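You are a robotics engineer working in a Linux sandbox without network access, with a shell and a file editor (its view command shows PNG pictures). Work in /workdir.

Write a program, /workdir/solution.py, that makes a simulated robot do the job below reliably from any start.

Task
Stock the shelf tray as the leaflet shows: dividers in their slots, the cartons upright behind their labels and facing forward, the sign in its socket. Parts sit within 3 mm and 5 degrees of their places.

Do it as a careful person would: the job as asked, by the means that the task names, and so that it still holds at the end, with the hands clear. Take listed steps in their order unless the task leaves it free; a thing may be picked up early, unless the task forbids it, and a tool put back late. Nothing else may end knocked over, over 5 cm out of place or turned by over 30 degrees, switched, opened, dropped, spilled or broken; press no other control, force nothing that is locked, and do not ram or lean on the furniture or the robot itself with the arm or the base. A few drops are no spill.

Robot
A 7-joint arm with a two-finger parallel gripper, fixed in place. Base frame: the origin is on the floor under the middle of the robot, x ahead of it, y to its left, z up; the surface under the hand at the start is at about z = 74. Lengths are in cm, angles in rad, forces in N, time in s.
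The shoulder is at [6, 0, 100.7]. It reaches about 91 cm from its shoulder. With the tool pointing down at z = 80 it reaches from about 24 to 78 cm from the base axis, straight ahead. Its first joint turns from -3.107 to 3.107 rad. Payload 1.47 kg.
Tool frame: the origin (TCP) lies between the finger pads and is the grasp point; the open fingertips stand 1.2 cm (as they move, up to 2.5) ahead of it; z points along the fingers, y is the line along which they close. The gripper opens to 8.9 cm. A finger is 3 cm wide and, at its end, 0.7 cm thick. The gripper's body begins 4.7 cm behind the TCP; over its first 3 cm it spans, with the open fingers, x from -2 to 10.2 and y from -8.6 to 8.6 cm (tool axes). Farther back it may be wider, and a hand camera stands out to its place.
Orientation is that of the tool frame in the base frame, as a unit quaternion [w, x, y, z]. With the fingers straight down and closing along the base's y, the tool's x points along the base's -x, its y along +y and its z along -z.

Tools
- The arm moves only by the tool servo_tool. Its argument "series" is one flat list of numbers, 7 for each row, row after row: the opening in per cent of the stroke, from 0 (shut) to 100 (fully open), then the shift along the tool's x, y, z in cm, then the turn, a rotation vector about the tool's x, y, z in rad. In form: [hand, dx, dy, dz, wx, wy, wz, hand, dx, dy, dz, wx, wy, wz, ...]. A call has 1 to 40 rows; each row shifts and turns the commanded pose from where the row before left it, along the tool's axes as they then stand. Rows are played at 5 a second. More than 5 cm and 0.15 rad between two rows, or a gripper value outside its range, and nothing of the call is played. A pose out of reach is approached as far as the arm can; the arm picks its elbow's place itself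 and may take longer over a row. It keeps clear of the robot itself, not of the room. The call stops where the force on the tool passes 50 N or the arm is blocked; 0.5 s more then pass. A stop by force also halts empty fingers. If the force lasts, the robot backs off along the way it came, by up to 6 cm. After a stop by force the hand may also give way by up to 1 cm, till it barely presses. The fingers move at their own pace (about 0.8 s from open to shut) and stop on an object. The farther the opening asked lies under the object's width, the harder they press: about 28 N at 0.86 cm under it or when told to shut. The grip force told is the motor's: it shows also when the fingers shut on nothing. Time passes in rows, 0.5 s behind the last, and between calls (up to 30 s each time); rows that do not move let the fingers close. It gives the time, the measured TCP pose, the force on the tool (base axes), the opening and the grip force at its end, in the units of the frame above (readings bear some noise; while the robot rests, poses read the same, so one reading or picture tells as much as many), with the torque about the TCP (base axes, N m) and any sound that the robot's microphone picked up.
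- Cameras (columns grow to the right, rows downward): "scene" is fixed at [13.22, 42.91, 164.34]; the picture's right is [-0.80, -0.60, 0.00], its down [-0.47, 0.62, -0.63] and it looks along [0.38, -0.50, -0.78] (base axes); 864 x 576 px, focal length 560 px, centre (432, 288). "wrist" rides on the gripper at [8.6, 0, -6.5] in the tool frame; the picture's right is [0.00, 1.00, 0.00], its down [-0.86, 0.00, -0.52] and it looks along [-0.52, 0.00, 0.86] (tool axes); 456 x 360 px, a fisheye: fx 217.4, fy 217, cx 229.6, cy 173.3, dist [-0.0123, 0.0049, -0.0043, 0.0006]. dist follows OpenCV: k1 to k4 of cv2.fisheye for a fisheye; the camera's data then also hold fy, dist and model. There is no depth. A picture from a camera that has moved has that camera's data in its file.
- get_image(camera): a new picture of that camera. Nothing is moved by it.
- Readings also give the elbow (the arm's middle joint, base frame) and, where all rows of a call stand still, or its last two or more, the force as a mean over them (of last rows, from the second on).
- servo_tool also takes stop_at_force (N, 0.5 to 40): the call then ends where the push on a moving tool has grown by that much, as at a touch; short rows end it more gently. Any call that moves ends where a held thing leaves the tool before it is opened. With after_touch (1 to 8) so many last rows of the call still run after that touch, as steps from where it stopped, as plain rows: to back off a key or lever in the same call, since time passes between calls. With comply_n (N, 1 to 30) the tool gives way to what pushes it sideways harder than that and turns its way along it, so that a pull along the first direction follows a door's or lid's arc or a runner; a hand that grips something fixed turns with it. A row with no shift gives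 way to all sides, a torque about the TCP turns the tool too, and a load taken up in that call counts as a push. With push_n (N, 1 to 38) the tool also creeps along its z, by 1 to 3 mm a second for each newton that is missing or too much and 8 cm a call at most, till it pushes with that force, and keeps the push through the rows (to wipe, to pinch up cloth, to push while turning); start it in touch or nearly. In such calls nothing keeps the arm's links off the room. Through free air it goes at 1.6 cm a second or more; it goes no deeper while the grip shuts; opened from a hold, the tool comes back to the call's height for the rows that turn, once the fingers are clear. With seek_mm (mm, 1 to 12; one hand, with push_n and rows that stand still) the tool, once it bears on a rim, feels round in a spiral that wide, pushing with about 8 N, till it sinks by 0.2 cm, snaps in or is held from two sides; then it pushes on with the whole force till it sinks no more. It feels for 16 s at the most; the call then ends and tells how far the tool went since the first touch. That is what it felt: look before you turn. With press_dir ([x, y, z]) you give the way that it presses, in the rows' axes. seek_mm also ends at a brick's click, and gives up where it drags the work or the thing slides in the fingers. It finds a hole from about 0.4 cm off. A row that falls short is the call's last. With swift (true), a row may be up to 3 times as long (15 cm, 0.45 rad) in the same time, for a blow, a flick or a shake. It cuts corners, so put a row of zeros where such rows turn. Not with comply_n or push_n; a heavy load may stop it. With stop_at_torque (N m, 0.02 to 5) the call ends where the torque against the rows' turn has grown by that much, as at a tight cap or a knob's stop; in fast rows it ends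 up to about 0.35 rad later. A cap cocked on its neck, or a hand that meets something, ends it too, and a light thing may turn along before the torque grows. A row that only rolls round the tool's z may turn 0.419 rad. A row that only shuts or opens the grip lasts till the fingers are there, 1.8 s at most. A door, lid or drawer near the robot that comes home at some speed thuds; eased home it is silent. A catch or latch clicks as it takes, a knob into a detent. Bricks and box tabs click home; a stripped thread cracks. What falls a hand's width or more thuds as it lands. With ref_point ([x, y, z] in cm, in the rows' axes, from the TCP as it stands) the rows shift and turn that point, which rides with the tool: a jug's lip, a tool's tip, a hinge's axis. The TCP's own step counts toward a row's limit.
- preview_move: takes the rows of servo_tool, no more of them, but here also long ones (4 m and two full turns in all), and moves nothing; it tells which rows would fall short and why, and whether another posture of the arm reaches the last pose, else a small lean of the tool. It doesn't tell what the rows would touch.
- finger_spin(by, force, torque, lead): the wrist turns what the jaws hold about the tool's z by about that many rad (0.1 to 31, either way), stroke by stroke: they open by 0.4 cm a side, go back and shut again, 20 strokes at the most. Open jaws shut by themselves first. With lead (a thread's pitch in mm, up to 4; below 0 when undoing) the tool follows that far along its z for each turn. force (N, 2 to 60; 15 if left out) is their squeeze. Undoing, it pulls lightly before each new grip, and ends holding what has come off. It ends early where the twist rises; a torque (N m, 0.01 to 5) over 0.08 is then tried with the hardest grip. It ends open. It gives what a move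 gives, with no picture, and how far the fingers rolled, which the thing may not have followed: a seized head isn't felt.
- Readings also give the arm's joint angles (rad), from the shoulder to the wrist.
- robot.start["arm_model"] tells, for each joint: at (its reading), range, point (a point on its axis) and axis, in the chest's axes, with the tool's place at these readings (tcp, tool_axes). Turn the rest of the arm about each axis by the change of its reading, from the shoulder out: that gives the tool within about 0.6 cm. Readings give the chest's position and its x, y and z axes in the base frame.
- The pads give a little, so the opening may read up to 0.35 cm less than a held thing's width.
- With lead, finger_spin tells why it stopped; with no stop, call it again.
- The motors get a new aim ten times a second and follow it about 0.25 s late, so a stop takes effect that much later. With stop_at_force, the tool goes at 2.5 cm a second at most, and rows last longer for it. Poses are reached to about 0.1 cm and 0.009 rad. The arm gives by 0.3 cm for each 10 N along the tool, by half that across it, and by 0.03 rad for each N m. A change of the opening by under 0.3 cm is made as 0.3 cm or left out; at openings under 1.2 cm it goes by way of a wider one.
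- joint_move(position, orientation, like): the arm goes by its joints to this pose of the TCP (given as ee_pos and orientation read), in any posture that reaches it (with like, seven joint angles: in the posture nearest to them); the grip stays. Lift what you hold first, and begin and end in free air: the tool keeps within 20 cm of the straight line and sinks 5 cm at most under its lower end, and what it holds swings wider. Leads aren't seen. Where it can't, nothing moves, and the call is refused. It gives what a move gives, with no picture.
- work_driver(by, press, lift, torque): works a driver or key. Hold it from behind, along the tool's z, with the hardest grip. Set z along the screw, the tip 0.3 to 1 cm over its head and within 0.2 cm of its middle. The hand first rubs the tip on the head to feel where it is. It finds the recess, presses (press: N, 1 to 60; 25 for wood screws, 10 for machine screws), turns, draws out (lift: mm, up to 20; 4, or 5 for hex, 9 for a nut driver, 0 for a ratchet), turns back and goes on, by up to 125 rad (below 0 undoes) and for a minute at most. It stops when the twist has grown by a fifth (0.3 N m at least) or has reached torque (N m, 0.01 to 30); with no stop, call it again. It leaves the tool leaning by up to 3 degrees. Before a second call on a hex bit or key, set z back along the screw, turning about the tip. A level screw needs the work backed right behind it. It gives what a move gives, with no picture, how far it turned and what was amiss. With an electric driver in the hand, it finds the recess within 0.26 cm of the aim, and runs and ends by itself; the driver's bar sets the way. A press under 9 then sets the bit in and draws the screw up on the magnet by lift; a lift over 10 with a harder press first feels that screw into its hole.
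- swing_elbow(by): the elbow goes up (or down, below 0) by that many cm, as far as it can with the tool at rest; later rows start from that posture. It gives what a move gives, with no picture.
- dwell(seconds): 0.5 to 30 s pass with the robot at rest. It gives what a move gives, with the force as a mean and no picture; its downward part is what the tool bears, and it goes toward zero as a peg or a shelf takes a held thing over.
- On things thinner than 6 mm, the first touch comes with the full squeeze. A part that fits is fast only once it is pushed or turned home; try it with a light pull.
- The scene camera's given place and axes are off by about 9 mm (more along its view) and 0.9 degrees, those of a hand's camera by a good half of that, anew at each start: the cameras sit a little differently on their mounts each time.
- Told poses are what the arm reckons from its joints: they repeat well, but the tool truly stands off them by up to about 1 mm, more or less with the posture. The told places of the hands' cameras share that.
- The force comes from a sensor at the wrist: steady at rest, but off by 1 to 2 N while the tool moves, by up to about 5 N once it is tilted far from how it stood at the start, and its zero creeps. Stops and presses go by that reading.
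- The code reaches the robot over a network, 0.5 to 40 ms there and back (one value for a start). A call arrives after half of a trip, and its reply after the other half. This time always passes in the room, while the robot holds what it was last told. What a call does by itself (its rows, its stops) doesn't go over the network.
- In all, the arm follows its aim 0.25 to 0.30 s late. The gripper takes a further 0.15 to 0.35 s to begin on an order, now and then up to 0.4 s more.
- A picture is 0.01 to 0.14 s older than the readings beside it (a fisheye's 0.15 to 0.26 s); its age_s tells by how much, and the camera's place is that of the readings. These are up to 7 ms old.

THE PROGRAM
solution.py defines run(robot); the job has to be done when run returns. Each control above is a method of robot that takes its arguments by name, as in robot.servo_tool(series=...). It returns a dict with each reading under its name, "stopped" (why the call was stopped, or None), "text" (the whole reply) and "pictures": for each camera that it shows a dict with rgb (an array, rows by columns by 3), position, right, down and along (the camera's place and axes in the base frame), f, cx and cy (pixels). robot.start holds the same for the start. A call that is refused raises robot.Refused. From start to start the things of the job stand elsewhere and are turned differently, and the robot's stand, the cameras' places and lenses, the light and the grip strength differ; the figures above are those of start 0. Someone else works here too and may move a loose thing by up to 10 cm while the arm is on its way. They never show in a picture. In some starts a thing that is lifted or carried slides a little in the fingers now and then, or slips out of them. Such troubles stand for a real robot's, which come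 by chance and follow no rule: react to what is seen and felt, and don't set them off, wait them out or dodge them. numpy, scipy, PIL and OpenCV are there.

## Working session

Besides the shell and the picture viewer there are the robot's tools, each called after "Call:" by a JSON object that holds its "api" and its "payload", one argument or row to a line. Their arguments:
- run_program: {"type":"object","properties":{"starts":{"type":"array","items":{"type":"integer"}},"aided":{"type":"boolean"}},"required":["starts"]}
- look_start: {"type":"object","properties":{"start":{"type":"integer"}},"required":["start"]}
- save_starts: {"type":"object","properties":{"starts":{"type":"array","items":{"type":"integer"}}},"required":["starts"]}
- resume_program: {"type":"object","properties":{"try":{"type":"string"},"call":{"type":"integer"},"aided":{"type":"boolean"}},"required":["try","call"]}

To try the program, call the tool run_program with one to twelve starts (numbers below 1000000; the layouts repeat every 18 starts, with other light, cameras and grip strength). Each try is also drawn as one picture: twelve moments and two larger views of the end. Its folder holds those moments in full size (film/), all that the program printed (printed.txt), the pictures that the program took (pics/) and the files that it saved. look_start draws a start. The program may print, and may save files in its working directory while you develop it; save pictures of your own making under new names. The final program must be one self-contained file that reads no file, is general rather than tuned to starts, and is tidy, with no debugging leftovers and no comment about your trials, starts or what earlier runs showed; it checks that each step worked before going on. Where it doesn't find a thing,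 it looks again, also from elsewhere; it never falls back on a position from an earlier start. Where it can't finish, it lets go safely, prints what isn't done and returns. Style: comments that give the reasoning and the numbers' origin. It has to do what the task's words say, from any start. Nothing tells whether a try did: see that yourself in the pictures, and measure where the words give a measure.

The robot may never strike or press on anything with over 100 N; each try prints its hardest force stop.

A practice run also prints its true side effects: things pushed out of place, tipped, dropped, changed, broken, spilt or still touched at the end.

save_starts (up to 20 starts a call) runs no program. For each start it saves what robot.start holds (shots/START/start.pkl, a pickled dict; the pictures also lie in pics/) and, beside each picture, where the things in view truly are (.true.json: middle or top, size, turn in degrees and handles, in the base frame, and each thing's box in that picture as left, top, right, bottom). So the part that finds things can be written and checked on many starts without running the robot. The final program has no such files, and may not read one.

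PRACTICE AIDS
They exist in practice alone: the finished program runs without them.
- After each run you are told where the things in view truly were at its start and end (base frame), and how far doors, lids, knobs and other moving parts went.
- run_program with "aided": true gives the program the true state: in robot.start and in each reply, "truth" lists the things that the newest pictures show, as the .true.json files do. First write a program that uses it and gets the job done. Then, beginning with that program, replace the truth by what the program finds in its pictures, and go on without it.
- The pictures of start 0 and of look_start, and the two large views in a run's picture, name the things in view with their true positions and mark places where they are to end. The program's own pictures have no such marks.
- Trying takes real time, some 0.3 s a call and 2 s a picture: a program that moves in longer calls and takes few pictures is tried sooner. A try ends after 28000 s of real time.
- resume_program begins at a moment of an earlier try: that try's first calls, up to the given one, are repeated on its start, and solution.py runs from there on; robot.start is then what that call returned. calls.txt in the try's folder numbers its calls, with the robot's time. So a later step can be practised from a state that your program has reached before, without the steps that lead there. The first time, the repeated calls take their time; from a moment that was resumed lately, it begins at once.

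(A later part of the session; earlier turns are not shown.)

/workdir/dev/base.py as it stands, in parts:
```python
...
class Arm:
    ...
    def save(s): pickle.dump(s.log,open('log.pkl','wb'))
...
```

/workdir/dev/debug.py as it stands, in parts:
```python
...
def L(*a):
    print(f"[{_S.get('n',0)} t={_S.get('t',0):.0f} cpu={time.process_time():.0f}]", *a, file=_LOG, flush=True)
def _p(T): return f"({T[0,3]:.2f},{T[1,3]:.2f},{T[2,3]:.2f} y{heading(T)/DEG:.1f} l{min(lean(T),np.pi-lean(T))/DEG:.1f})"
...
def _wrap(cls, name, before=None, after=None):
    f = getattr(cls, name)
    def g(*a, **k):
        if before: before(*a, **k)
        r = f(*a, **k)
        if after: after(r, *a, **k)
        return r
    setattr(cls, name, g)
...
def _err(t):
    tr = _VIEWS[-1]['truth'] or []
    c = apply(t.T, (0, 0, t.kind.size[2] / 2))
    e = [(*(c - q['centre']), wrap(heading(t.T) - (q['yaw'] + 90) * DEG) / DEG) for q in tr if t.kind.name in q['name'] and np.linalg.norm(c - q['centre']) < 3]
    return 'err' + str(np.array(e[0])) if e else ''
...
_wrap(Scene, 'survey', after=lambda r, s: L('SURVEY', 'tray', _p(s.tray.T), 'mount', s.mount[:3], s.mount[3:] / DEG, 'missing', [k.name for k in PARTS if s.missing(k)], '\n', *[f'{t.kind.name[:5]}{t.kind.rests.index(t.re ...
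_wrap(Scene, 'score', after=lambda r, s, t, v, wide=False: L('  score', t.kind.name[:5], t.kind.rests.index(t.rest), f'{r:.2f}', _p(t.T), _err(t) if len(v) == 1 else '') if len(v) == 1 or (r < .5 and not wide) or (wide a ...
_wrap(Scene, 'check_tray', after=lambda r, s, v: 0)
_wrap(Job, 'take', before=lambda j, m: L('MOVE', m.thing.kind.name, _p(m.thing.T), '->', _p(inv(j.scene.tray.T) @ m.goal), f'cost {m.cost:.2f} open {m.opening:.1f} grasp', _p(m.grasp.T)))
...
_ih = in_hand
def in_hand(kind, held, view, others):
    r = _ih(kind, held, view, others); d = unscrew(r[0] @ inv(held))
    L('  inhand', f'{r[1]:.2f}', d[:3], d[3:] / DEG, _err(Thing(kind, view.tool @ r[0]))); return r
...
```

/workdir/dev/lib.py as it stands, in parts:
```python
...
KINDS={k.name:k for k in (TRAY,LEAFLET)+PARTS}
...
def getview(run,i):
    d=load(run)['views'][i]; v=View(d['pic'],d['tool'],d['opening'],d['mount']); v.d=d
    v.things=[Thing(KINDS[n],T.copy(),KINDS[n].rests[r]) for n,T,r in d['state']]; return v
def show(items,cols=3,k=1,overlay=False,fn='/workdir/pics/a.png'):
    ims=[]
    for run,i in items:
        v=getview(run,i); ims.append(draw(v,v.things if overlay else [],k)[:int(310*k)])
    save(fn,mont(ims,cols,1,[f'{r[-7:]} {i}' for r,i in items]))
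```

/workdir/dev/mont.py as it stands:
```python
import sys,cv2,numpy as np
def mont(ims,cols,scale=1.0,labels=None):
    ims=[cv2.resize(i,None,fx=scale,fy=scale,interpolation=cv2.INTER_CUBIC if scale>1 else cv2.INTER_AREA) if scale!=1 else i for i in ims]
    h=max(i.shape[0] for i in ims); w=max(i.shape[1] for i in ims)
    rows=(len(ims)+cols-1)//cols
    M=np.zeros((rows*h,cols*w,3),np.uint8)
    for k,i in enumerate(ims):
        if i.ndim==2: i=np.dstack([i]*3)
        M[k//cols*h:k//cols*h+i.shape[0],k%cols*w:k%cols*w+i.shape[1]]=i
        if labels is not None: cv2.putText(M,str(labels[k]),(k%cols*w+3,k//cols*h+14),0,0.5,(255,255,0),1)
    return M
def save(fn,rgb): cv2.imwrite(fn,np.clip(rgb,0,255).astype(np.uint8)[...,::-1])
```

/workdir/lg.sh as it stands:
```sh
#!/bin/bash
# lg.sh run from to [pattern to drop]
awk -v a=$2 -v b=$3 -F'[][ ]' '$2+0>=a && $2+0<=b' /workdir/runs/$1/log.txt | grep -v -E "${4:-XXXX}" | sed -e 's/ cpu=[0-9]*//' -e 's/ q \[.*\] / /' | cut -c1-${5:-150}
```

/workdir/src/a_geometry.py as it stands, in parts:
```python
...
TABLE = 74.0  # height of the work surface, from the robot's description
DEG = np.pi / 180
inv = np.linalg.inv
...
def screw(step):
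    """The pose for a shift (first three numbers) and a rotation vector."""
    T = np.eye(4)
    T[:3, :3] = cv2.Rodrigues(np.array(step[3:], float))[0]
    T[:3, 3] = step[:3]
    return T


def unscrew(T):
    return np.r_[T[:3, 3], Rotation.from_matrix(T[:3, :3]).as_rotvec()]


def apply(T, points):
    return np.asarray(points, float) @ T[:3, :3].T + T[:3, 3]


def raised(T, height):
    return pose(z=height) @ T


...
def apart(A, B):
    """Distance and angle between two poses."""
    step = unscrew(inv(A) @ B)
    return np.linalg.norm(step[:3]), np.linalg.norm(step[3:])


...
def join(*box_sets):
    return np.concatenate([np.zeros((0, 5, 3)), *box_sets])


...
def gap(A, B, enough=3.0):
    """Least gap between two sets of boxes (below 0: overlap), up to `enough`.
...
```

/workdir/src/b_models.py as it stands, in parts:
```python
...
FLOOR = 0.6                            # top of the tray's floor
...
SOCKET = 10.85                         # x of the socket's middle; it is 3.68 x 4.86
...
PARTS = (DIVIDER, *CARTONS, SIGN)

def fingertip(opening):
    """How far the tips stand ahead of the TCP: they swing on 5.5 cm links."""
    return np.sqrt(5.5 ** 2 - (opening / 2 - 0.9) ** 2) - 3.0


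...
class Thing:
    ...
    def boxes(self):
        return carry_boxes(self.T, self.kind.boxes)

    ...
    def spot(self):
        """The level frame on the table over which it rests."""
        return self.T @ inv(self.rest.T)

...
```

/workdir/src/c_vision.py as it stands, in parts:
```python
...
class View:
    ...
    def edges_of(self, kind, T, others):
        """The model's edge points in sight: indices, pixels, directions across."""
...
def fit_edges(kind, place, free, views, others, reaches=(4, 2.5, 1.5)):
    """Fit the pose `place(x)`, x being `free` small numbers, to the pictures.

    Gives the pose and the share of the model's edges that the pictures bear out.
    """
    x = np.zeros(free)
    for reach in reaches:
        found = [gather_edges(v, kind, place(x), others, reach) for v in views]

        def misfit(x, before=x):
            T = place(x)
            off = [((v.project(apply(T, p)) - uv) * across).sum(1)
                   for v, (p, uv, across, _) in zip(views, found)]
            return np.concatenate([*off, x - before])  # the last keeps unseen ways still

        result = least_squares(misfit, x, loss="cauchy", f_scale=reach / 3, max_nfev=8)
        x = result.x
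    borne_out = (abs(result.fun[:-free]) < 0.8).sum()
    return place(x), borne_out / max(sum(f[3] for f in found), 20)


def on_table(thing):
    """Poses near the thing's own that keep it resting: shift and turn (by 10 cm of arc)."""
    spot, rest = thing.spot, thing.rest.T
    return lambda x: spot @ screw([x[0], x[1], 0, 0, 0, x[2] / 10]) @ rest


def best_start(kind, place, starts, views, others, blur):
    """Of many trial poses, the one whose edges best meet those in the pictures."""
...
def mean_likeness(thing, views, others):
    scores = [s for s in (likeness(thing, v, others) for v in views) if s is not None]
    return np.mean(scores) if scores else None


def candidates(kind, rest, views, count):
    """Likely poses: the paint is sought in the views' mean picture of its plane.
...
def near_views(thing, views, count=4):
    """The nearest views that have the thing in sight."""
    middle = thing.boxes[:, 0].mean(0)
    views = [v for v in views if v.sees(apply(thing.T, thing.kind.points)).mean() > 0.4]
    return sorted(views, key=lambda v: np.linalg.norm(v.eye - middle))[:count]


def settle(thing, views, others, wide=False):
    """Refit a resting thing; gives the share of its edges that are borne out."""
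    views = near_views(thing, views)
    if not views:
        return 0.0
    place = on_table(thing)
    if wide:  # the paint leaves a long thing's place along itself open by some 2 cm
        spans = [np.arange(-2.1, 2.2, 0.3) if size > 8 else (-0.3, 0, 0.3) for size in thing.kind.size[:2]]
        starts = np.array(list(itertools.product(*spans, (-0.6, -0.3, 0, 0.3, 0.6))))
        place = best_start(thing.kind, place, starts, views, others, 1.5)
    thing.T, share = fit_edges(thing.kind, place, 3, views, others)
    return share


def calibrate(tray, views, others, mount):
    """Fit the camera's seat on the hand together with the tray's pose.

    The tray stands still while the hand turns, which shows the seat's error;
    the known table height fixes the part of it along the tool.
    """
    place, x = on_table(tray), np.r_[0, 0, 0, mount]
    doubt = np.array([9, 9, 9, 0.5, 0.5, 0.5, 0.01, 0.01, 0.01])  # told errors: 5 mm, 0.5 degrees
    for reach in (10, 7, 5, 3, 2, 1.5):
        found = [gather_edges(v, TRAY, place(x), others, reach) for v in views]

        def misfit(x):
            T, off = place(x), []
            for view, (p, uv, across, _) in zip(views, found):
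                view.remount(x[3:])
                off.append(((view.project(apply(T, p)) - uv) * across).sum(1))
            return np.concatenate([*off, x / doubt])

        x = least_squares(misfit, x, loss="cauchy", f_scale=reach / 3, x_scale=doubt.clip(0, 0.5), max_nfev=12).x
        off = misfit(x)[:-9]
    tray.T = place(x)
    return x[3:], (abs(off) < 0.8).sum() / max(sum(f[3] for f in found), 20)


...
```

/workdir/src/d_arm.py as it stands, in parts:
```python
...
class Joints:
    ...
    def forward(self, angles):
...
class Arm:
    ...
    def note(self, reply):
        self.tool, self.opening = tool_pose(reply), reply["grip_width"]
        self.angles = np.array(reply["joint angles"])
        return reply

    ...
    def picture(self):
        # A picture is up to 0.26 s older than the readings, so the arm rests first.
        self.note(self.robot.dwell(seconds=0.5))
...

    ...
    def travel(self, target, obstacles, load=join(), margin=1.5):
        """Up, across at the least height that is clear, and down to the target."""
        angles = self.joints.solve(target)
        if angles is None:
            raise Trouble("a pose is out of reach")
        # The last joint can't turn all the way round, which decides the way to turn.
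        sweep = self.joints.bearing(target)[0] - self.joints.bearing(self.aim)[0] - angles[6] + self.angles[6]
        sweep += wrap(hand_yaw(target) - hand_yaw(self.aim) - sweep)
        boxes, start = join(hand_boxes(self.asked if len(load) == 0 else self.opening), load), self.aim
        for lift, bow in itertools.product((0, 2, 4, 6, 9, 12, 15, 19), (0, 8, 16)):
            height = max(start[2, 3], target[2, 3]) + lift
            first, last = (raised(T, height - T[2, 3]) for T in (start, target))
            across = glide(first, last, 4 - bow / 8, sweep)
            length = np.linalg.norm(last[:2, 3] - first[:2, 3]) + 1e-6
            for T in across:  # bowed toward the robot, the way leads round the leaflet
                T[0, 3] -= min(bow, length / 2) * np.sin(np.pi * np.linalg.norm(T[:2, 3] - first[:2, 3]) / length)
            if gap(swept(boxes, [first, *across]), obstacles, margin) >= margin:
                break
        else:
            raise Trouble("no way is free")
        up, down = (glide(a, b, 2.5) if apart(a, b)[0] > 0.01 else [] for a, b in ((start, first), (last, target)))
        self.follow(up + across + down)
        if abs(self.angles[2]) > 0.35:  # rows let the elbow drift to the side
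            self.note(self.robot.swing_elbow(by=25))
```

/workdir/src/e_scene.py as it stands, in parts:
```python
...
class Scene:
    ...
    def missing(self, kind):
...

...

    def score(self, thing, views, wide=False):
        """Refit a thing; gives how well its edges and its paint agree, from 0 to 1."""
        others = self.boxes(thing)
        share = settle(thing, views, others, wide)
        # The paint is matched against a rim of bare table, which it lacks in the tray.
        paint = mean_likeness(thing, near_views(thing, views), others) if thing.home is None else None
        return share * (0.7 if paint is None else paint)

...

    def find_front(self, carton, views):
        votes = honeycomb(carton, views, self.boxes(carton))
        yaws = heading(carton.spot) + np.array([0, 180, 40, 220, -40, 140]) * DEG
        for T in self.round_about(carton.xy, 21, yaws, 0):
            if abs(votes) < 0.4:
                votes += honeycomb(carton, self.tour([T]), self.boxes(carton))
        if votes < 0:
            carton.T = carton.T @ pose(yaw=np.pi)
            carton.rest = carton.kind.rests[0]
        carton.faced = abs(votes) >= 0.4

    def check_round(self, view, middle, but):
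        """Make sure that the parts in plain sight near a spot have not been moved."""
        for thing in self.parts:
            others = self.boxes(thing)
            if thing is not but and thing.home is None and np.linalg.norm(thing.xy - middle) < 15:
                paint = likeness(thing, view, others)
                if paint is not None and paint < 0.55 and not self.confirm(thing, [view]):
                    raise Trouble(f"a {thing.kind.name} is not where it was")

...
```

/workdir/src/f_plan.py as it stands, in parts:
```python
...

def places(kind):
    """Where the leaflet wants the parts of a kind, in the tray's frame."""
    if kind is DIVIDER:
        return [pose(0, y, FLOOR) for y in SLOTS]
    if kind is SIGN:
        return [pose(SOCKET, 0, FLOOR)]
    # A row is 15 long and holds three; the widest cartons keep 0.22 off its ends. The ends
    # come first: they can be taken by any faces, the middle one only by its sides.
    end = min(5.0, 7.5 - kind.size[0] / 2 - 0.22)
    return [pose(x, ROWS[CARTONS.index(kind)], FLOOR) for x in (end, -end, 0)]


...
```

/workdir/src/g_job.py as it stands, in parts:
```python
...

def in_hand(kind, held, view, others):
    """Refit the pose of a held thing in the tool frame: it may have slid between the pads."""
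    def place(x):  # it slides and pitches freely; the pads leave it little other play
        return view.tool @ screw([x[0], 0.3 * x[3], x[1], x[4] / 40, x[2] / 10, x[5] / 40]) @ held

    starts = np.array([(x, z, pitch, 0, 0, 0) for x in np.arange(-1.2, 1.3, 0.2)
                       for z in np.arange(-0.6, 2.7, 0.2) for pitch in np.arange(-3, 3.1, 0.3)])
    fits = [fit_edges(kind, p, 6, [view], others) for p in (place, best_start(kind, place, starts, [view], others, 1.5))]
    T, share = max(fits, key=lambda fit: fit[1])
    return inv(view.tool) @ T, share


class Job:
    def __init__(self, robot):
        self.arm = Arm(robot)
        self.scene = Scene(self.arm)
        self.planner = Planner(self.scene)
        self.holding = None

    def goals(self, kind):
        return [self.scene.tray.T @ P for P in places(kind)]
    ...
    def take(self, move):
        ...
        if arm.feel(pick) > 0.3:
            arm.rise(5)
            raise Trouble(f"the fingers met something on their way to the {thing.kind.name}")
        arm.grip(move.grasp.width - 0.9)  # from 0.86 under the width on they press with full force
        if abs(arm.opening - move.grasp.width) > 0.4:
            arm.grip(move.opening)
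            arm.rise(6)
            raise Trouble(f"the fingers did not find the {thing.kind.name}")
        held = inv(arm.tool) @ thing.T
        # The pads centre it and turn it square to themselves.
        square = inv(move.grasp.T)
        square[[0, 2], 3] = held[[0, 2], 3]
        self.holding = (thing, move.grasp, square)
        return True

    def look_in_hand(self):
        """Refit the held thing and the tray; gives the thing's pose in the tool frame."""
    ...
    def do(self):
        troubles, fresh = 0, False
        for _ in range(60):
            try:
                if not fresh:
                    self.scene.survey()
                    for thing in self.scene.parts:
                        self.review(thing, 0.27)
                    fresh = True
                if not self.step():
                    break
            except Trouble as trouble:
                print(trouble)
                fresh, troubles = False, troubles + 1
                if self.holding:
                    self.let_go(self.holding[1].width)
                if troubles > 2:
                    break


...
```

```bash
cd /workdir; python - <<'E'
p='src/c_vision.py'; s=open(p).read()
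s=s.replace('''    """Fit the pose `place(x)`, x being `free` small numbers, to the pictures.

''','''    """Fit the pose `place(x)` to the pictures; x are `free` numbers, each expected within about 1.

''')
s=s.replace("def misfit(x, before=x):","def misfit(x):").replace("return np.concatenate([*off, x - before])  # the last keeps unseen ways still","return np.concatenate([*off, x])")
a=s.index('def settle'); b=s.index('def calibrate')
s=s[:a]+'''def settle(thing, views, others):
    """Refit a resting thing; gives the share of its edges that are borne out.

    That is over 0.55 where the thing is, and under 0.45 where it is not.
    """
    views = near_views(thing, views)
    if not views:
        return 0.0
    place = on_table(thing)
    T, share = fit_edges(thing.kind, place, 3, views, others)
    if share < 0.7 or max(thing.kind.size[:2]) > 8:  # a long thing matches well even if off along itself
        spans = [np.arange(-7, 8) if size > 8 else np.arange(-3, 4) for size in (*thing.kind.size[:2], 0)]
        starts = 0.3 * np.array(list(itertools.product(*spans)))
        wide = fit_edges(thing.kind, best_start(thing.kind, place, starts, views, others, 1.5), 3, views, others)
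        T, share = wide if wide[1] > share + 0.02 else (T, share)
    thing.T = T
    return share


'''+s[b:]
open(p,'w').write(s)

p='src/e_scene.py'; s=open(p).read()
a=s.index('    def score'); b=s.index('    def find_front')
s=s[:a]+'''    def floor_under(self, thing):
        """Height of what a thing stands on: the table, or the floor of the tray."""
        x, y, _ = apply(inv(self.tray.T), thing.spot[:3, 3])
        return TABLE + FLOOR * ((abs(x) < 8.3 and abs(y) < 14.6) or np.hypot(x - SOCKET, y) < 1)

    def score(self, thing, views):
        """Refit a thing; gives how well its edges and its paint agree, each up to 1."""
        others = self.boxes(thing)
        share = settle(thing, views, others)
        paint = mean_likeness(thing, near_views(thing, views), others)
        # The paint is matched with a rim of bare table round it, which it lacks in the tray.
        if paint is None or self.floor_under(thing) > TABLE:
            paint = 0.6 + 0.2 * (paint or 0)
        return share, paint

    def confirm(self, thing, views, tolerant=False):
        """Is it still about there? If `tolerant`, an earlier, closer fit is kept."""
        before = thing.T
        share, paint = self.score(thing, views)
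        good = share > 0.5 and paint > 0.3
        shift, turn = apart(before, thing.T)
        if not good or (tolerant and shift < 0.3 and turn < 4 * DEG):
            thing.T = before
        return good

    def search(self, views):
        """Seek the parts that are not accounted for, the best matches first."""
        found = []
        for kind in (k for k in PARTS if self.missing(k)):
            guesses = [Thing(kind, self.tray.T @ P) for P in places(kind)]
            for rest in kind.rests:
                guesses += candidates(kind, rest, views, kind.count + 3)
            for thing in guesses:
                thing.T = raised(thing.T, self.floor_under(thing) - thing.spot[2, 3])
                if gap(thing.boxes, self.boxes()) > -1:
                    found.append((*self.score(thing, views), thing))
        for share, paint, thing in sorted(found, key=lambda f: -f[0] * f[1]):
            if share > 0.55 and share * paint > 0.42 and self.missing(thing.kind):
                if gap(thing.boxes, self.boxes()) > -0.3:
                    self.parts.append(thing)

'''+s[b:]
s=s.replace("if paint is not None and paint < 0.55 and not","if paint is not None and paint < 0.62 and not")
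open(p,'w').write(s)

p='src/f_plan.py'; s=open(p).read()
a=s.index('def places'); b=s.index('Grasp = ')
pl=s[a:b]; s=s[:a]+s[b:]
open(p,'w').write(s)
p='src/b_models.py'; s=open(p).read()
s=s.replace("def fingertip",pl+"def fingertip"); open(p,'w').write(s)

p='src/d_arm.py'; s=open(p).read()
s=s.replace('''        if abs(self.angles[2]) > 0.35:  # rows let the elbow drift to the side
''','''        if self.elbow[2] < self.joints.forward(angles)[1][3, 2] - 1.5:  # rows let it drift to the side
''')
s=s.replace('''        self.angles = np.array(reply["joint angles"])''','''        self.angles, self.elbow = np.array(reply["joint angles"]), reply["elbow"]''')
open(p,'w').write(s)

p='src/g_job.py'; s=open(p).read()
a=s.index('def in_hand'); b=s.index('class Job')
s=s[:a]+'''def in_hand(kind, held, view, others):
    """Refit the pose of a held thing in the tool frame: it may have slid between the pads.

    Often only its top is in sight, which tells its pitch poorly, so a large change is
    believed only if the picture clearly calls for it.
    """
    def placer(shift, pitch):  # the pads leave it little play but along their faces
        scale = np.array([shift, 0.05, shift, 0.15 * DEG, pitch, 0.15 * DEG])
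        return lambda x: view.tool @ screw(x * scale) @ held

    T, share = fit_edges(kind, placer(0.3, 0.5 * DEG), 6, [view], others)
    starts = np.array([(x, 0, z, 0, pitch, 0) for x in np.arange(-2, 2.1, 0.4)
                       for z in np.arange(-1.2, 5.5, 0.4) for pitch in np.arange(-15, 16)])
    slid = fit_edges(kind, best_start(kind, placer(0.5, 2 * DEG), starts, [view], others, 1.5), 6, [view], others)
    if slid[1] > share + 0.12:
        T, share = slid
    return inv(view.tool) @ T, share


'''+s[b:]
a=s.index('        held = inv(arm.tool) @ thing.T'); b=s.index('        return True\n\n    def look_in_hand')
s=s[:a]+'''        # The pads centre it and turn it square to themselves.
        held = screw(unscrew(inv(arm.tool) @ pick) * (1, 0, 1, 0, 1, 0)) @ inv(move.grasp.T)
        self.holding = (thing, move.grasp, held)
'''+s[b:]
s=s.replace("if troubles > 2:","if troubles > 3:")
open(p,'w').write(s)
p='dev/debug.py'; s=open(p).read()
a=s.index("_wrap(Scene, 'score'"); b=s.index("_wrap(Scene, 'check_tray'")
s=s[:a]+"""_wrap(Scene, 'score', after=lambda r, s, t, v: L('  score', t.kind.name[:5], t.kind.rests.index(t.rest), f'{r[0]:.2f} {r[1]:.2f}', _p(t.T), _err(t) if len(v) == 1 else '') if len(v) == 1 or (t in s.parts and r[0] < .6) or (t not in s.parts and r[0] * r[1] > .3) else 0)\n"""+s[b:]
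s=s.replace("    r = _ih(kind, held, view, others);","    _VIEWS[-1]['held'] = (kind.name, held); r = _ih(kind, held, view, others);")
open(p,'w').write(s)
E
cat > sum.sh <<'E'
#!/bin/bash
for r in /workdir/runs/$1*; do echo "== $(basename $r) moves $(grep -c MOVE $r/log.txt) $(tail -1 $r/log.txt)"; grep -E -e 'TROUBLE|SOUND|lower False|Error|left the' $r/log.txt | sed 's/ cpu=[0-9]*//' | cut -c1-200 | head -${2:-12}; done
E
chmod +x sum.sh; ./build.sh dev/debug.py
```

```text
(no output)
```

Call:
{"api": "run_program", "payload": {
  "starts": [4,6,7,8,9,10],
  "aided": true
}}

```text
start 4: the program ran to its end; ended at 925 s after 535 calls; force stops 0; side effects: none; picture: runs/010_start4/film.png
truly, at the start (base frame, cm): shelf divider middle [40.3, 20.0, 77.0], turned -94.0 degrees; shelf divider middle [36.8, 26.8, 77.0], turned -96.0 degrees; shelf divider middle [37.8, 31.5, 77.0], turned -95.0 degrees; shelf divider middle [39.4, -17.6, 77.0], turned -90.0 degrees; shelf divider middle [35.9, -23.8, 77.0], turned -97.0 degrees; multivitamin carton middle [66.0, -22.1, 79.5], turned -112.0 degrees; multivitamin carton middle [52.9, 20.6, 79.5], turned -96.0 degrees; multivitamin carton middle [68.7, 37.8, 79.5], turned -99.0 degrees; ascorbic acid carton middle [51.6, 45.4, 79.7], turned -92.0 degrees; ascorbic acid carton middle [61.9, -34.7, 79.7], turned 9.0 degrees; ascorbic acid carton middle [51.7, -23.6, 79.7], turned -108.0 degrees; cough syrup carton middle [52.4, 35.8, 79.3], turned -6.0 degrees; cough syrup carton middle [70.6, -30.8, 79.3], turned -107.0 degrees; cough syrup carton middle [48.2, -41.5, 79.3], turned -165.0 degrees; allergy syrup carton middle [51.3, 28.4, 79.3], turned -100.0 degrees; allergy syrup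 carton middle [53.5, -30.8, 79.3], turned -103.0 degrees
truly, at the end (base frame, cm): shelf divider middle [50.9, 6.4, 77.6], turned 90.0 degrees; shelf divider middle [51.1, -6.4, 77.6], turned -90.0 degrees; shelf divider middle [51.0, -12.9, 77.6], turned -90.0 degrees; shelf divider middle [51.0, 12.8, 77.6], turned -90.0 degrees; shelf divider middle [50.9, 0.0, 77.6], turned -90.0 degrees; multivitamin carton middle [56.1, 9.6, 80.1], turned -90.0 degrees; multivitamin carton middle [51.1, 9.6, 80.1], turned -90.0 degrees; multivitamin carton middle [45.9, 9.5, 80.1], turned -90.0 degrees; ascorbic acid carton middle [50.9, 3.2, 80.3], turned -90.0 degrees; ascorbic acid carton middle [56.0, 3.3, 80.3], turned -90.0 degrees; ascorbic acid carton middle [45.9, 3.3, 80.3], turned -90.0 degrees; cough syrup carton middle [46.0, -3.2, 79.9], turned -90.0 degrees; cough syrup carton middle [51.0, -3.2, 79.9], turned -90.0 degrees; cough syrup carton middle [56.0, -3.2, 79.9], turned -90.0 degrees; allergy syrup carton middle [46.0, -9.5, 79.9], turned -90.0 degrees; allergy syrup carton middle [55.9, -9.5, 79.9], turned -90.0 degrees
the tray is not where it was

start 6: the program ran to its end; ended at 844 s after 473 calls; force stops 0; side effects: none; picture: runs/010_start6/film.png
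truly, at the start (base frame, cm): shelf divider middle [38.1, 22.2, 77.0], turned -88.0 degrees; shelf divider middle [37.0, 26.8, 77.0], turned -90.0 degrees; shelf divider middle [39.7, 34.3, 77.0], turned -121.0 degrees; shelf divider middle [35.2, -18.1, 77.0], turned -92.0 degrees; shelf divider middle [38.5, -30.0, 77.0], turned -69.0 degrees; multivitamin carton middle [61.6, -24.7, 79.5], turned 161.0 degrees; multivitamin carton middle [52.2, 22.6, 79.5], turned -103.0 degrees; multivitamin carton middle [68.4, 34.8, 79.5], turned -82.0 degrees; ascorbic acid carton middle [48.6, 43.7, 79.7], turned -58.0 degrees; ascorbic acid carton middle [60.6, -33.1, 79.7], turned 26.0 degrees; ascorbic acid carton middle [52.2, -22.6, 79.7], turned -75.0 degrees; cough syrup carton middle [51.7, 30.6, 79.3], turned 69.0 degrees; cough syrup carton middle [61.0, -45.3, 79.3], turned -122.0 degrees; cough syrup carton middle [49.9, -40.6, 79.3], turned -161.0 degrees; allergy syrup carton middle [59.4, 32.2, 79.3], turned -117.0 degrees; allergy syrup carton middle [52.5, -33.2, 79.3], turned -91.0 degrees
truly, at the end (base frame, cm): shelf divider middle [51.0, -12.8, 77.6], turned -90.0 degrees; shelf divider middle [51.1, -6.4, 77.6], turned -90.0 degrees; shelf divider middle [51.1, 6.4, 77.6], turned 90.0 degrees; shelf divider middle [51.0, 12.8, 77.6], turned -90.0 degrees; shelf divider middle [51.0, -0.1, 77.6], turned -90.0 degrees; multivitamin carton middle [56.0, 9.6, 80.1], turned -90.0 degrees; multivitamin carton middle [51.1, 9.6, 80.1], turned -90.0 degrees; multivitamin carton middle [46.0, 9.6, 80.1], turned -90.0 degrees; ascorbic acid carton middle [51.0, 3.1, 80.3], turned -89.0 degrees; ascorbic acid carton middle [45.9, 3.2, 80.3], turned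 -90.0 degrees; ascorbic acid carton middle [56.1, 3.2, 80.3], turned -90.0 degrees; cough syrup carton middle [56.1, -3.3, 79.9], turned -90.0 degrees; cough syrup carton middle [51.1, -3.2, 79.9], turned -90.0 degrees; cough syrup carton middle [46.0, -3.2, 79.9], turned -90.0 degrees; allergy syrup carton middle [56.0, -9.5, 79.9], turned -90.0 degrees; allergy syrup carton middle [51.0, -9.6, 79.9], turned -90.0 degrees

start 7: the program ran to its end; ended at 434 s after 267 calls; force stops 0; side effects: none; picture: runs/010_start7/film.png
truly, at the start (base frame, cm): shelf divider middle [40.3, 28.1, 77.0], turned -87.0 degrees; shelf divider middle [36.5, 34.2, 77.0], turned -76.0 degrees; shelf divider middle [36.3, 41.9, 77.0], turned -104.0 degrees; shelf divider middle [37.1, -8.9, 77.0], turned -100.0 degrees; shelf divider middle [38.4, -17.4, 77.0], turned -90.0 degrees; multivitamin carton middle [59.3, -13.5, 79.5], turned -111.0 degrees; multivitamin carton middle [50.8, 33.2, 79.5], turned -83.0 degrees; multivitamin carton middle [60.1, 54.9, 79.5], turned -73.0 degrees; ascorbic acid carton middle [49.1, 54.9, 79.7], turned -40.0 degrees; ascorbic acid carton middle [59.5, -21.9, 79.7], turned 18.0 degrees; ascorbic acid carton middle [51.7, -13.0, 79.7], turned -108.0 degrees; cough syrup carton middle [52.5, 39.9, 79.3], turned 1.0 degrees; cough syrup carton middle [63.5, -29.2, 79.3], turned -77.0 degrees; cough syrup carton middle [48.9, -34.4, 79.3], turned -156.0 degrees; allergy syrup carton middle [55.4, 46.6, 79.3], turned -94.0 degrees; allergy syrup carton middle [50.8, -20.7, 79.3], turned -88.0 degrees
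truly, at the end (base frame, cm): shelf divider middle [50.7, 23.5, 77.6], turned 93.0 degrees; shelf divider middle [50.7, 18.8, 78.2], turned -93.0 degrees; shelf divider middle [51.4, 16.7, 80.8], turned -98.0 degrees; shelf divider middle [50.9, 15.2, 78.9], turned -101.0 degrees; shelf divider middle [38.4, -17.4, 77.0], turned -90.0 degrees; multivitamin carton middle [59.3, -13.5, 79.5], turned -111.0 degrees; multivitamin carton middle [50.8, 33.2, 79.5], turned -83.0 degrees; multivitamin carton middle [60.1, 54.9, 79.5], turned -73.0 degrees; ascorbic acid carton middle [49.1, 54.9, 79.7], turned -40.0 degrees; ascorbic acid carton middle [59.5, -21.9, 79.7], turned 18.0 degrees; ascorbic acid carton middle [51.7, -13.0, 79.7], turned -108.0 degrees; cough syrup carton middle [52.5, 39.9, 79.3], turned 1.0 degrees; cough syrup carton middle [63.5, -29.2, 79.3], turned -77.0 degrees; cough syrup carton middle [48.9, -34.4, 79.3], turned -156.0 degrees; allergy syrup carton middle [55.4, 46.6, 79.3], turned -94.0 degrees; allergy syrup carton middle [50.8, -20.7, 79.3], turned -88.0 degrees
the divider does not go down to its place
the tray is not where it was
the arm stopped: fell short
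the divider does not go down to its place

start 8: the program ran to its end; ended at 813 s after 450 calls; force stops 0; side effects: none; picture: runs/010_start8/film.png
truly, at the start (base frame, cm): shelf divider middle [44.0, 29.1, 77.0], turned -93.0 degrees; shelf divider middle [36.2, 35.5, 77.0], turned -74.0 degrees; shelf divider middle [37.7, 44.0, 77.0], turned -88.0 degrees; shelf divider middle [39.2, -11.1, 77.0], turned -95.0 degrees; shelf divider middle [37.5, -15.4, 77.0], turned -89.0 degrees; multivitamin carton middle [62.9, -14.3, 79.5], turned 70.0 degrees; multivitamin carton middle [52.6, 35.0, 79.5], turned -99.0 degrees; multivitamin carton middle [59.3, 51.1, 79.5], turned 78.0 degrees; ascorbic acid carton middle [45.9, 54.5, 79.7], turned -72.0 degrees; ascorbic acid carton middle [59.3, -23.0, 79.7], turned 21.0 degrees; ascorbic acid carton middle [52.7, -10.6, 79.7], turned -127.0 degrees; cough syrup carton middle [52.1, 41.8, 79.3], turned 2.0 degrees; cough syrup carton middle [72.2, -26.5, 79.3], turned -118.0 degrees; cough syrup carton middle [63.3, -31.3, 79.3], turned -156.0 degrees; allergy syrup carton middle [62.9, 40.7, 79.3], turned -104.0 degrees; allergy syrup carton middle [49.2, -21.5, 79.3], turned -74.0 degrees
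truly, at the end (base frame, cm): shelf divider middle [51.1, 22.8, 77.6], turned -90.0 degrees; shelf divider middle [51.0, 16.4, 77.6], turned -90.0 degrees; shelf divider middle [51.0, 10.0, 77.6], turned -90.0 degrees; shelf divider middle [51.1, -2.8, 77.6], turned -90.0 degrees; shelf divider middle [50.9, 3.6, 77.6], turned -90.0 degrees; multivitamin carton middle [56.0, 19.7, 80.1], turned -90.0 degrees; multivitamin carton middle [46.0, 19.6, 80.1], turned -90.0 degrees; multivitamin carton middle [51.0, 19.5, 80.1], turned -90.0 degrees; ascorbic acid carton middle [46.0, 13.2, 80.3], turned -90.0 degrees; ascorbic acid carton middle [56.0, 13.1, 80.3], turned -90.0 degrees; ascorbic acid carton middle [51.0, 13.1, 80.3], turned -90.0 degrees; cough syrup carton middle [46.1, 6.9, 79.9], turned -90.0 degrees; cough syrup carton middle [51.0, 6.7, 79.9], turned -90.0 degrees; cough syrup carton middle [55.9, 6.9, 79.9], turned -90.0 degrees; allergy syrup carton middle [51.0, 0.4, 79.9], turned -90.0 degrees; allergy syrup carton middle [45.9, 0.4, 79.9], turned -90.0 degrees

start 9: the program ran to its end; ended at 1051 s after 591 calls; force stops 0; side effects: none; picture: runs/010_start9/film.png
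truly, at the start (base frame, cm): shelf divider middle [40.9, 25.1, 77.0], turned -102.0 degrees; shelf divider middle [44.8, 31.0, 77.0], turned -93.0 degrees; shelf divider middle [39.8, 38.8, 77.0], turned -66.0 degrees; shelf divider middle [41.2, -17.1, 77.0], turned -83.0 degrees; shelf divider middle [43.5, -21.1, 77.0], turned -91.0 degrees; multivitamin carton middle [64.2, -18.9, 79.5], turned 87.0 degrees; multivitamin carton middle [57.4, 26.6, 79.5], turned -85.0 degrees; multivitamin carton middle [69.1, 48.3, 79.5], turned -50.0 degrees; ascorbic acid carton middle [55.3, 47.9, 79.7], turned -93.0 degrees; ascorbic acid carton middle [70.8, -26.7, 79.7], turned -6.0 degrees; ascorbic acid carton middle [58.1, -16.1, 79.7], turned -87.0 degrees; cough syrup carton middle [57.5, 36.8, 79.3], turned -31.0 degrees; cough syrup carton middle [63.0, -34.8, 79.3], turned -116.0 degrees; cough syrup carton middle [51.1, -34.6, 79.3], turned -74.0 degrees; allergy syrup carton middle [76.1, 34.6, 79.3], turned -133.0 degrees; allergy syrup carton middle [52.7, -26.8, 79.3], turned 17.0 degrees
truly, at the end (base frame, cm): shelf divider middle [56.0, 11.4, 77.6], turned -90.0 degrees; shelf divider middle [56.0, 17.8, 77.6], turned 90.0 degrees; shelf divider middle [56.0, 5.0, 77.6], turned -90.0 degrees; shelf divider middle [56.1, -1.4, 77.6], turned -90.0 degrees; shelf divider middle [56.0, -7.8, 77.6], turned -90.0 degrees; multivitamin carton middle [51.1, 14.6, 80.1], turned -90.0 degrees; multivitamin carton middle [61.1, 14.6, 80.1], turned -91.0 degrees; multivitamin carton middle [56.1, 14.6, 80.1], turned -90.0 degrees; ascorbic acid carton middle [56.2, 8.2, 80.3], turned -90.0 degrees; ascorbic acid carton middle [51.1, 8.4, 80.3], turned -90.0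 degrees; ascorbic acid carton middle [61.1, 8.3, 80.3], turned -90.0 degrees; cough syrup carton middle [60.9, 2.0, 79.9], turned -90.0 degrees; cough syrup carton middle [51.0, 1.8, 79.9], turned -90.0 degrees; cough syrup carton middle [56.2, 1.8, 79.9], turned -90.0 degrees; allergy syrup carton middle [56.0, -4.6, 79.9], turned -90.0 degrees; allergy syrup carton middle [51.0, -4.8, 79.9], turned -90.0 degrees
the arm stopped: stopped in row 32: the held thing left the tool; the commanded pose is now the measured one

start 10: the program ran to its end; ended at 1011 s after 556 calls; force stops 0; side effects: none; picture: runs/010_start10/film.png
truly, at the start (base frame, cm): shelf divider middle [35.2, 29.0, 77.0], turned -77.0 degrees; shelf divider middle [37.4, 36.5, 77.0], turned -85.0 degrees; shelf divider middle [37.0, 40.4, 77.0], turned -93.0 degrees; shelf divider middle [36.8, -10.6, 77.0], turned -100.0 degrees; shelf divider middle [39.7, -15.8, 77.0], turned -87.0 degrees; multivitamin carton middle [60.3, -10.7, 79.5], turned 69.0 degrees; multivitamin carton middle [50.7, 32.6, 79.5], turned -88.0 degrees; multivitamin carton middle [61.2, 50.0, 79.5], turned -157.0 degrees; ascorbic acid carton middle [50.2, 52.1, 79.7], turned -100.0 degrees; ascorbic acid carton middle [61.4, -23.0, 79.7], turned 26.0 degrees; ascorbic acid carton middle [52.9, -12.3, 79.7], turned -99.0 degrees; cough syrup carton middle [52.0, 40.4, 79.3], turned 0.0 degrees; cough syrup carton middle [63.7, -33.6, 79.3], turned -82.0 degrees; cough syrup carton middle [50.1, -33.8, 79.3], turned -156.0 degrees; allergy syrup carton middle [71.0, 31.6, 79.3], turned -110.0 degrees; allergy syrup carton middle [48.6, -22.7, 79.3], turned -69.0 degrees
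truly, at the end (base frame, cm): shelf divider middle [51.0, 22.8, 77.6], turned -90.0 degrees; shelf divider middle [51.0, -2.8, 77.6], turned 90.0 degrees; shelf divider middle [51.0, 3.6, 77.6], turned -90.0 degrees; shelf divider middle [51.0, 16.4, 77.6], turned -90.0 degrees; shelf divider middle [51.1, 10.0, 77.6], turned 90.0 degrees; multivitamin carton middle [46.0, 19.6, 80.1], turned -90.0 degrees; multivitamin carton middle [56.0, 19.6, 80.1], turned -90.0 degrees; multivitamin carton middle [51.0, 19.6, 80.1], turned -90.0 degrees; ascorbic acid carton middle [51.1, 13.2, 80.3], turned -90.0 degrees; ascorbic acid carton middle [56.1, 13.3, 80.3], turned -90.0 degrees; ascorbic acid carton middle [46.1, 13.4, 80.3], turned -90.0 degrees; cough syrup carton middle [51.1, 6.9, 79.9], turned -90.0 degrees; cough syrup carton middle [55.9, 6.9, 79.9], turned -90.0 degrees; cough syrup carton middle [46.1, 6.9, 79.9], turned -90.0 degrees; allergy syrup carton middle [51.6, 0.4, 79.9], turned -90.0 degrees; allergy syrup carton middle [56.2, 0.5, 79.9], turned -90.0 degrees
no way was found to place a allergy syrup carton
no way was found to place a allergy syrup carton
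no way was found to place a allergy syrup carton
no way was found to place a allergy syrup carton
```

```bash
cd /workdir; ./sum.sh 010
```

```text
== 010_start10 moves 18 [556 t=1010 cpu=111] END
[463 t=859] TROUBLE no way was found to place a allergy syrup carton
[495 t=911] TROUBLE no way was found to place a allergy syrup carton
[526 t=961] TROUBLE no way was found to place a allergy syrup carton
[556 t=1010] TROUBLE no way was found to place a allergy syrup carton
== 010_start4 moves 19 [535 t=925 cpu=49] END
[138 t=255]   lower False [-0.05  0.08  2.37]
[149 t=265]   lower False [0.1  0.09 2.33]
[198 t=337] TROUBLE the tray is not where it was
== 010_start6 moves 18 [473 t=844 cpu=40] END
== 010_start7 moves 4 [267 t=434 cpu=61] END
[92 t=175]   lower False [ 0.07 -0.07  0.26]
[102 t=183]   lower False [-0.01 -0.02  2.56]
[112 t=194]   lower False [ 0.27 -0.01  1.5 ]
[123 t=204]   lower False [ 0.12 -0.02  0.68]
[124 t=205] TROUBLE the divider does not go down to its place
[173 t=284]   lower False [ 0.06 -0.07  4.13]
[178 t=290]   lower False [-0.03 -0.1   3.85]
[181 t=292] TROUBLE the tray is not where it was
[184 t=302] TROUBLE the arm stopped: fell short
[246 t=408]   lower False [0.11 0.12 6.49]
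[251 t=414]   lower False [-0.04  0.07  6.69]
[257 t=421]   lower False [0.1  0.23 6.46]
== 010_start8 moves 18 [450 t=813 cpu=42] END
== 010_start9 moves 22 [591 t=1051 cpu=56] END
[150 t=279]   lower False [ 0.02 -0.1   2.28]
[160 t=288]   lower False [-0.06 -0.04  2.23]
[277 t=506]    servo 40  [64.94, -16.59, 99.38] f [-0.3, 0.6, 0.5] g 3.52 0.1 q [-0.35  0.5  -0.01  1.3   0.22  1.36  1.45] stopped in row 32: the held thing left the tool; the commanded pose is now t
[277 t=506] TROUBLE the arm stopped: stopped in row 32: the held thing left the tool; the commanded pose is now the measured one
```

```bash
cd /workdir; ./lg.sh 010_start7 73 124 ' servo 1 | swing' 140 | cut -c1-135; echo; ./lg.sh 010_start9 270 279 ; ./lg.sh 010_start9 280 325 'servo|view|swing' 130 | head -12; echo; ./lg.sh 010_start10 445 463 'servo 1 '
```

```text
[73 t=144]   view 19
[73 t=144]   score divid 0 0.98 0.70 (50.94,22.85,74.60 y179.5 l0.0) err[ 0.04  0.05  0.   -0.46]
[73 t=144]   placed (0, array([0.08, 0.02]))
[73 t=144] MOVE divider (36.55,34.25,74.00 y14.0 l0.0) -> (-0.00,6.40,0.60 y-0.0 l0.0) cost 0.00 open 3.4 grasp (0.00,0.00,5.39 y0.0 l0
[74 t=147]    servo 10  [36.48, 34.19, 85.44] f [0.4, 0.1, -0.1] g 1.72 0.1  
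[77 t=149]   view 20
[77 t=149]   score divid 0 0.83 0.72 (36.52,34.25,74.00 y13.8 l0.0) err[ 0.02  0.05  0.   -0.17]
[78 t=150]    servo 3  [36.41, 34.12, 83.43] f [0.3, 0.1, 0.1] g 3.4 0.1  
[80 t=156]    servo 21 F [36.48, 34.19, 79.43] f [0.0, 0.1, 0.1] g 3.4 0.1  
[82 t=162]    servo 22  [51.04, 16.53, 86.09] f [0.3, 0.0, -0.4] g 1.2 24.5  
[84 t=163]   view 21
[84 t=163]   inhand 0.94 [-0.   -0.06 -0.16] [0.23 0.61 0.09] err[0.07 0.07 0.09 0.14]
[86 t=168]    servo 16 F [50.96, 16.44, 83.02] f [-0.1, -0.1, -0.5] g 1.2 24.6  
[88 t=168]   view 22
[88 t=168]   inhand 0.84 [ 0.06  0.02 -0.04] [0.14 0.43 0.02] err[0.08 0.08 0.12 0.12]
[92 t=175]    servo 19 F [50.97, 16.37, 80.1] f [1.0, -0.8, 0.7] g 1.2 23.6 stopped in row 18: the force on the tool changed by as much
[92 t=175]   lower False [ 0.07 -0.07  0.26]
[93 t=176]    servo 2  [50.96, 16.4, 81.59] f [3.4, -0.5, -1.7] g 1.2 24.5  
[95 t=177]   view 23
[95 t=177]   inhand 0.83 [ 0.01 -0.    0.01] [0.05 0.03 0.02] err[ 0.18  0.04  0.16 -0.13]
[96 t=178]    servo 2  [50.75, 16.46, 82.96] f [0.0, -0.1, -0.8] g 1.2 24.3  
[100 t=181]   view 24
[100 t=181]   inhand 0.82 [ 0.03 -0.04 -0.1 ] [-0.    0.57 -0.01] err[0.25 0.1  0.23 0.11]
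[102 t=183]    servo 19 F [50.9, 16.4, 82.31] f [0.0, -0.3, 0.4] g 1.2 24.2 stopped in row 5: the force on the tool changed by as much 
[102 t=183]   lower False [-0.01 -0.02  2.56]
[103 t=184]    servo 2  [50.86, 16.39, 83.81] f [0.0, -0.2, -0.9] g 1.2 23.8  
[105 t=185]   view 25
[105 t=185]   inhand 0.75 [ 0.03 -0.01 -0.08] [-0.01  0.36 -0.04] err[0.24 0.06 0.31 0.16]
[107 t=188]    servo 6 F [50.88, 16.41, 82.72] f [0.2, 0.0, -0.6] g 1.2 24.9  
[109 t=189]   view 26
[109 t=189]   inhand 0.78 [ 0.01  0.05 -0.01] [-0.01 -0.03 -0.01] err[0.28 0.05 0.29 0.15]
[112 t=194]    servo 18 F [51.12, 16.4, 81.15] f [-0.4, -0.6, 0.5] g 1.2 24.5 stopped in row 13: the force on the tool changed by as mu
[112 t=194]   lower False [ 0.27 -0.01  1.5 ]
[113 t=194]    servo 2  [51.1, 16.37, 82.61] f [0.2, -0.2, -0.8] g 1.2 24.0  
[115 t=195]   view 27
[115 t=195]   inhand 0.65 [-0.07 -0.01  0.77] [-0.01 -0.98 -0.03] err[ 0.16  0.03 -0.57 -0.05]
[119 t=198]   view 28
[119 t=198]   inhand 0.82 [ 0.06 -0.04  0.01] [-0.03  0.37  0.02] err[ 0.26  0.08 -0.53 -0.18]
[123 t=204]    servo 18 F [50.99, 16.38, 81.11] f [0.6, 0.2, 0.2] g 1.2 24.9 stopped in row 18: the force on the tool changed by as muc
[123 t=204]   lower False [ 0.12 -0.02  0.68]
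[124 t=205]    servo 2  [50.82, 16.38, 82.6] f [0.2, 0.1, -0.6] g 1.2 23.8  
[124 t=205] TROUBLE the divider does not go down to its place

[270 t=490]    servo 1  [70.69, -26.79, 90.79] f [-0.5, 0.3, -0.8] g 6.6 0.1  
[272 t=491]   view 55
[272 t=491]   score ascor 0 0.82 0.90 (70.78,-26.82,74.00 y83.8 l0.0) err[-0.02 -0.12  0.   -0.17]
[273 t=492]    servo 3  [70.74, -26.68, 88.72] f [-0.5, 0.2, -0.6] g 6.6 0.1  
[274 t=493]    servo 1  [70.69, -26.77, 88.75] f [-0.4, 0.2, -0.6] g 6.6 0.1  
[275 t=498]    servo 21 F [70.68, -26.79, 84.67] f [-0.5, 0.6, -0.4] g 6.6 0.1  
[276 t=499]    servo 1  [70.68, -26.78, 84.67] f [-0.3, 0.7, -0.4] g 4.37 22.7  
[277 t=506]    servo 40  [64.94, -16.59, 99.38] f [-0.3, 0.6, 0.5] g 3.52 0.1 stopped in row 32: the held thing left the tool; the commanded pose is n
[277 t=506] TROUBLE the arm stopped: stopped in row 32: the held thing left the tool; the commanded pose is now the measured one
[278 t=507]    servo 1  [64.96, -16.63, 99.37] f [-0.3, 0.5, 0.2] g 4.92 0.1  
[279 t=509]    servo 6  [64.94, -16.61, 106.41] f [-0.3, 0.6, 0.1] g 4.92 0.0  
[310 t=546]   score ascor 0 0.09 -0.02 (70.48,-27.07,74.00 y83.8 l0.0) 
[310 t=546]   score ascor 0 0.93 0.93 (66.02,-18.10,74.00 y152.2 l0.0) 
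[310 t=546] SURVEY tray (55.93,4.85,74.00 y-0.0 l0.0) mount [-0.03  0.1   0.04] [-0.4  -0.39  0.79] missing [] 
[310 t=546] MOVE ascorbic acid carton (66.02,-18.10,74.00 y152.2 l0.0) -> (-5.00,3.20,0.60 y0.0 l0.0) cost 0.20 open 6.6 grasp (-0
[315 t=561]   score ascor 0 0.68 0.91 (66.02,-18.04,74.00 y151.7 l0.0) err[-0.08 -0.04  0.   -0.29]
[322 t=581]   inhand 0.97 [-0.28 -0.05  0.08] [0.03 0.02 0.01] err[-0.05 -0.19 -0.07 -0.17]

[445 t=826]    servo 3  [70.78, 31.83, 88.45] f [-0.9, -0.5, 0.2] g 6.85 0.1  
[446 t=831]    servo 21 F [70.78, 31.83, 84.48] f [-1.3, -0.5, 0.4] g 6.85 0.0  
[448 t=838]    servo 25  [50.56, 0.47, 99.11] f [-1.2, -0.3, -1.1] g 4.59 22.2  
[450 t=839]   view 85
[450 t=839]   inhand 0.91 [-0.09  0.03  0.05] [ 0.05  0.38 -0.  ] err[ 0.05  0.05 -0.19 -0.02]
[453 t=850]    servo 40 F [50.89, 0.38, 85.75] f [-1.2, -0.3, -0.7] g 4.59 22.0  
[455 t=850]   view 86
[455 t=850]   inhand 0.93 [ 0.1   0.02 -0.04] [ 0.02 -2.97 -0.03] err[-0.16 -0.09 -0.09  0.  ]
[459 t=855]    servo 6 F [50.76, 0.42, 85.13] f [-1.5, -0.7, 1.5] g 4.59 22.5 stopped in row 6: the force on the tool changed by as much as was asked;
[459 t=855]   lower True [ 0.03 -0.    0.03]
[461 t=858]    servo 6  [50.7, 0.48, 92.14] f [-0.9, -0.5, 0.1] g 5.03 0.1  
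[463 t=859]   view 87
[463 t=859]   score aller 0 1.00 0.77 (51.67,0.46,74.60 y-0.1 l0.0) err[ 0.07  0.06  0.05 -0.12]
[463 t=859]   placed (None, array([0.59, 0.12]))
[463 t=859] TROUBLE no way was found to place a allergy syrup carton
```

```bash
cd /workdir; grep inhand runs/010_start*/log.txt | awk -F'[][]' '{split($4,a," "); split($6,b," "); if (a[3]>0.22||a[3]<-0.22||a[1]>0.35||a[1]<-0.35||b[2]>1.2||b[2]<-1.2) print}' | sed 's/runs.010_//; s/.log.txt//; s/ cpu=[0-9]*//' | cut -c1-130; grep -h -B1 'lower False' runs/010_start{4,9}/log.txt runs/009_start{2,5}/log.txt| grep servo | cut -c1-100; ./lg.sh 010_start4 194 199 | cut -c1-120
cat > dev/t5.py <<'E'
from lib import *
ims=[]
for run,i in [('010_start10',85),('010_start10',86),('010_start7',21),('010_start7',22)]:
    v=getview(run,i); n,h=v.d['held']; t=Thing(KINDS[n],v.tool@h); others=[x for x in v.things if apart(x.T,t.T)[0]>0 and not (x.kind is t.kind and x.T[2,3]>74.7)]
    im=cv2.resize(v.picture['rgb'],None,fx=2.5,fy=2.5,interpolation=cv2.INTER_CUBIC)
    _,uv,_=v.edges_of(t.kind,t.T,join())
    for u,w in ((uv+.5)*2.5-.5).round().astype(int): cv2.circle(im,(int(u),int(w)),1,(0,255,0),-1)
    ims.append(im[:780,370:780])
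save('pics/a.png',mont(ims,4))
E
python dev/t5.py
```

```text
start10:[455 t=850]   inhand 0.93 [ 0.1   0.02 -0.04] [ 0.02 -2.97 -0.03] err[-0.16 -0.09 -0.09  0.  ]
start6:[171 t=316]   inhand 0.82 [-0.36  0.08  0.06] [ 0.05  0.11 -0.  ] err[-0.25 -0.08 -0.07  0.12]
start7:[115 t=195]   inhand 0.65 [-0.07 -0.01  0.77] [-0.01 -0.98 -0.03] err[ 0.16  0.03 -0.57 -0.05]
start8:[437 t=792]   inhand 0.75 [ 0.19  0.03 -0.26] [ 0.03  0.02 -0.01] 
start9:[346 t=630]   inhand 0.90 [0.   0.01 0.03] [-0.01 -1.52 -0.92] err[-0.29 -0.2  -0.1   1.03]
start9:[371 t=665]   inhand 0.74 [ 0.01 -0.01  0.35] [-0.   -1.01 -0.01] err[-0.29 -0.21 -0.16  0.15]
[138 t=255 cpu=32]    servo 18 F [50.84, -12.85, 82.39] f [-1.1, 1.6, 1.4] g 1.21 24.9 q [ 0.01  0.2
[149 t=265 cpu=32]    servo 18 F [50.93, -12.82, 82.38] f [-0.1, 0.1, -0.4] g 1.21 24.2 q [ 0.01  0.
[150 t=279 cpu=38]    servo 18 F [55.34, -7.82, 82.23] f [-1.4, 0.0, -0.6] g 1.2 24.8 q [-0.36  0.18
[160 t=288 cpu=39]    servo 18 F [55.25, -7.8, 82.23] f [-1.3, 0.0, -0.6] g 1.2 24.6 q [-0.38  0.18 
[103 t=182 cpu=33]    servo 18 F [55.87, 5.09, 82.38] f [0.7, -0.7, 0.3] g 1.21 24.9 q [-0.35  0.34 
[79 t=146 cpu=23]    servo 19 F [50.99, 1.37, 82.44] f [-0.4, 0.1, -0.8] g 1.19 17.3 q [ 0.1   0.16 
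[194 t=330]    servo 21 F [65.93, -21.96, 84.28] f [0.0, 0.3, 0.0] g 6.72 0.0  
[195 t=331]    servo 1  [65.93, -21.97, 84.3] f [-0.1, -0.1, 0.2] g 4.49 22.7  
[196 t=336]    servo 21  [55.96, 9.66, 93.98] f [-0.3, 0.0, -1.7] g 4.49 22.7  
[198 t=337]   view 41
[198 t=337]   inhand 0.81 [-0.06 -0.12  0.05] [-0.03  0.21  0.01] err[-0.14  0.05 -0.02 -0.13]
[198 t=337] TROUBLE the tray is not where it was
[199 t=339]    servo 1  [55.96, 9.66, 93.94] f [-0.3, 0.1, -0.2] g 5.03 0.1  
```

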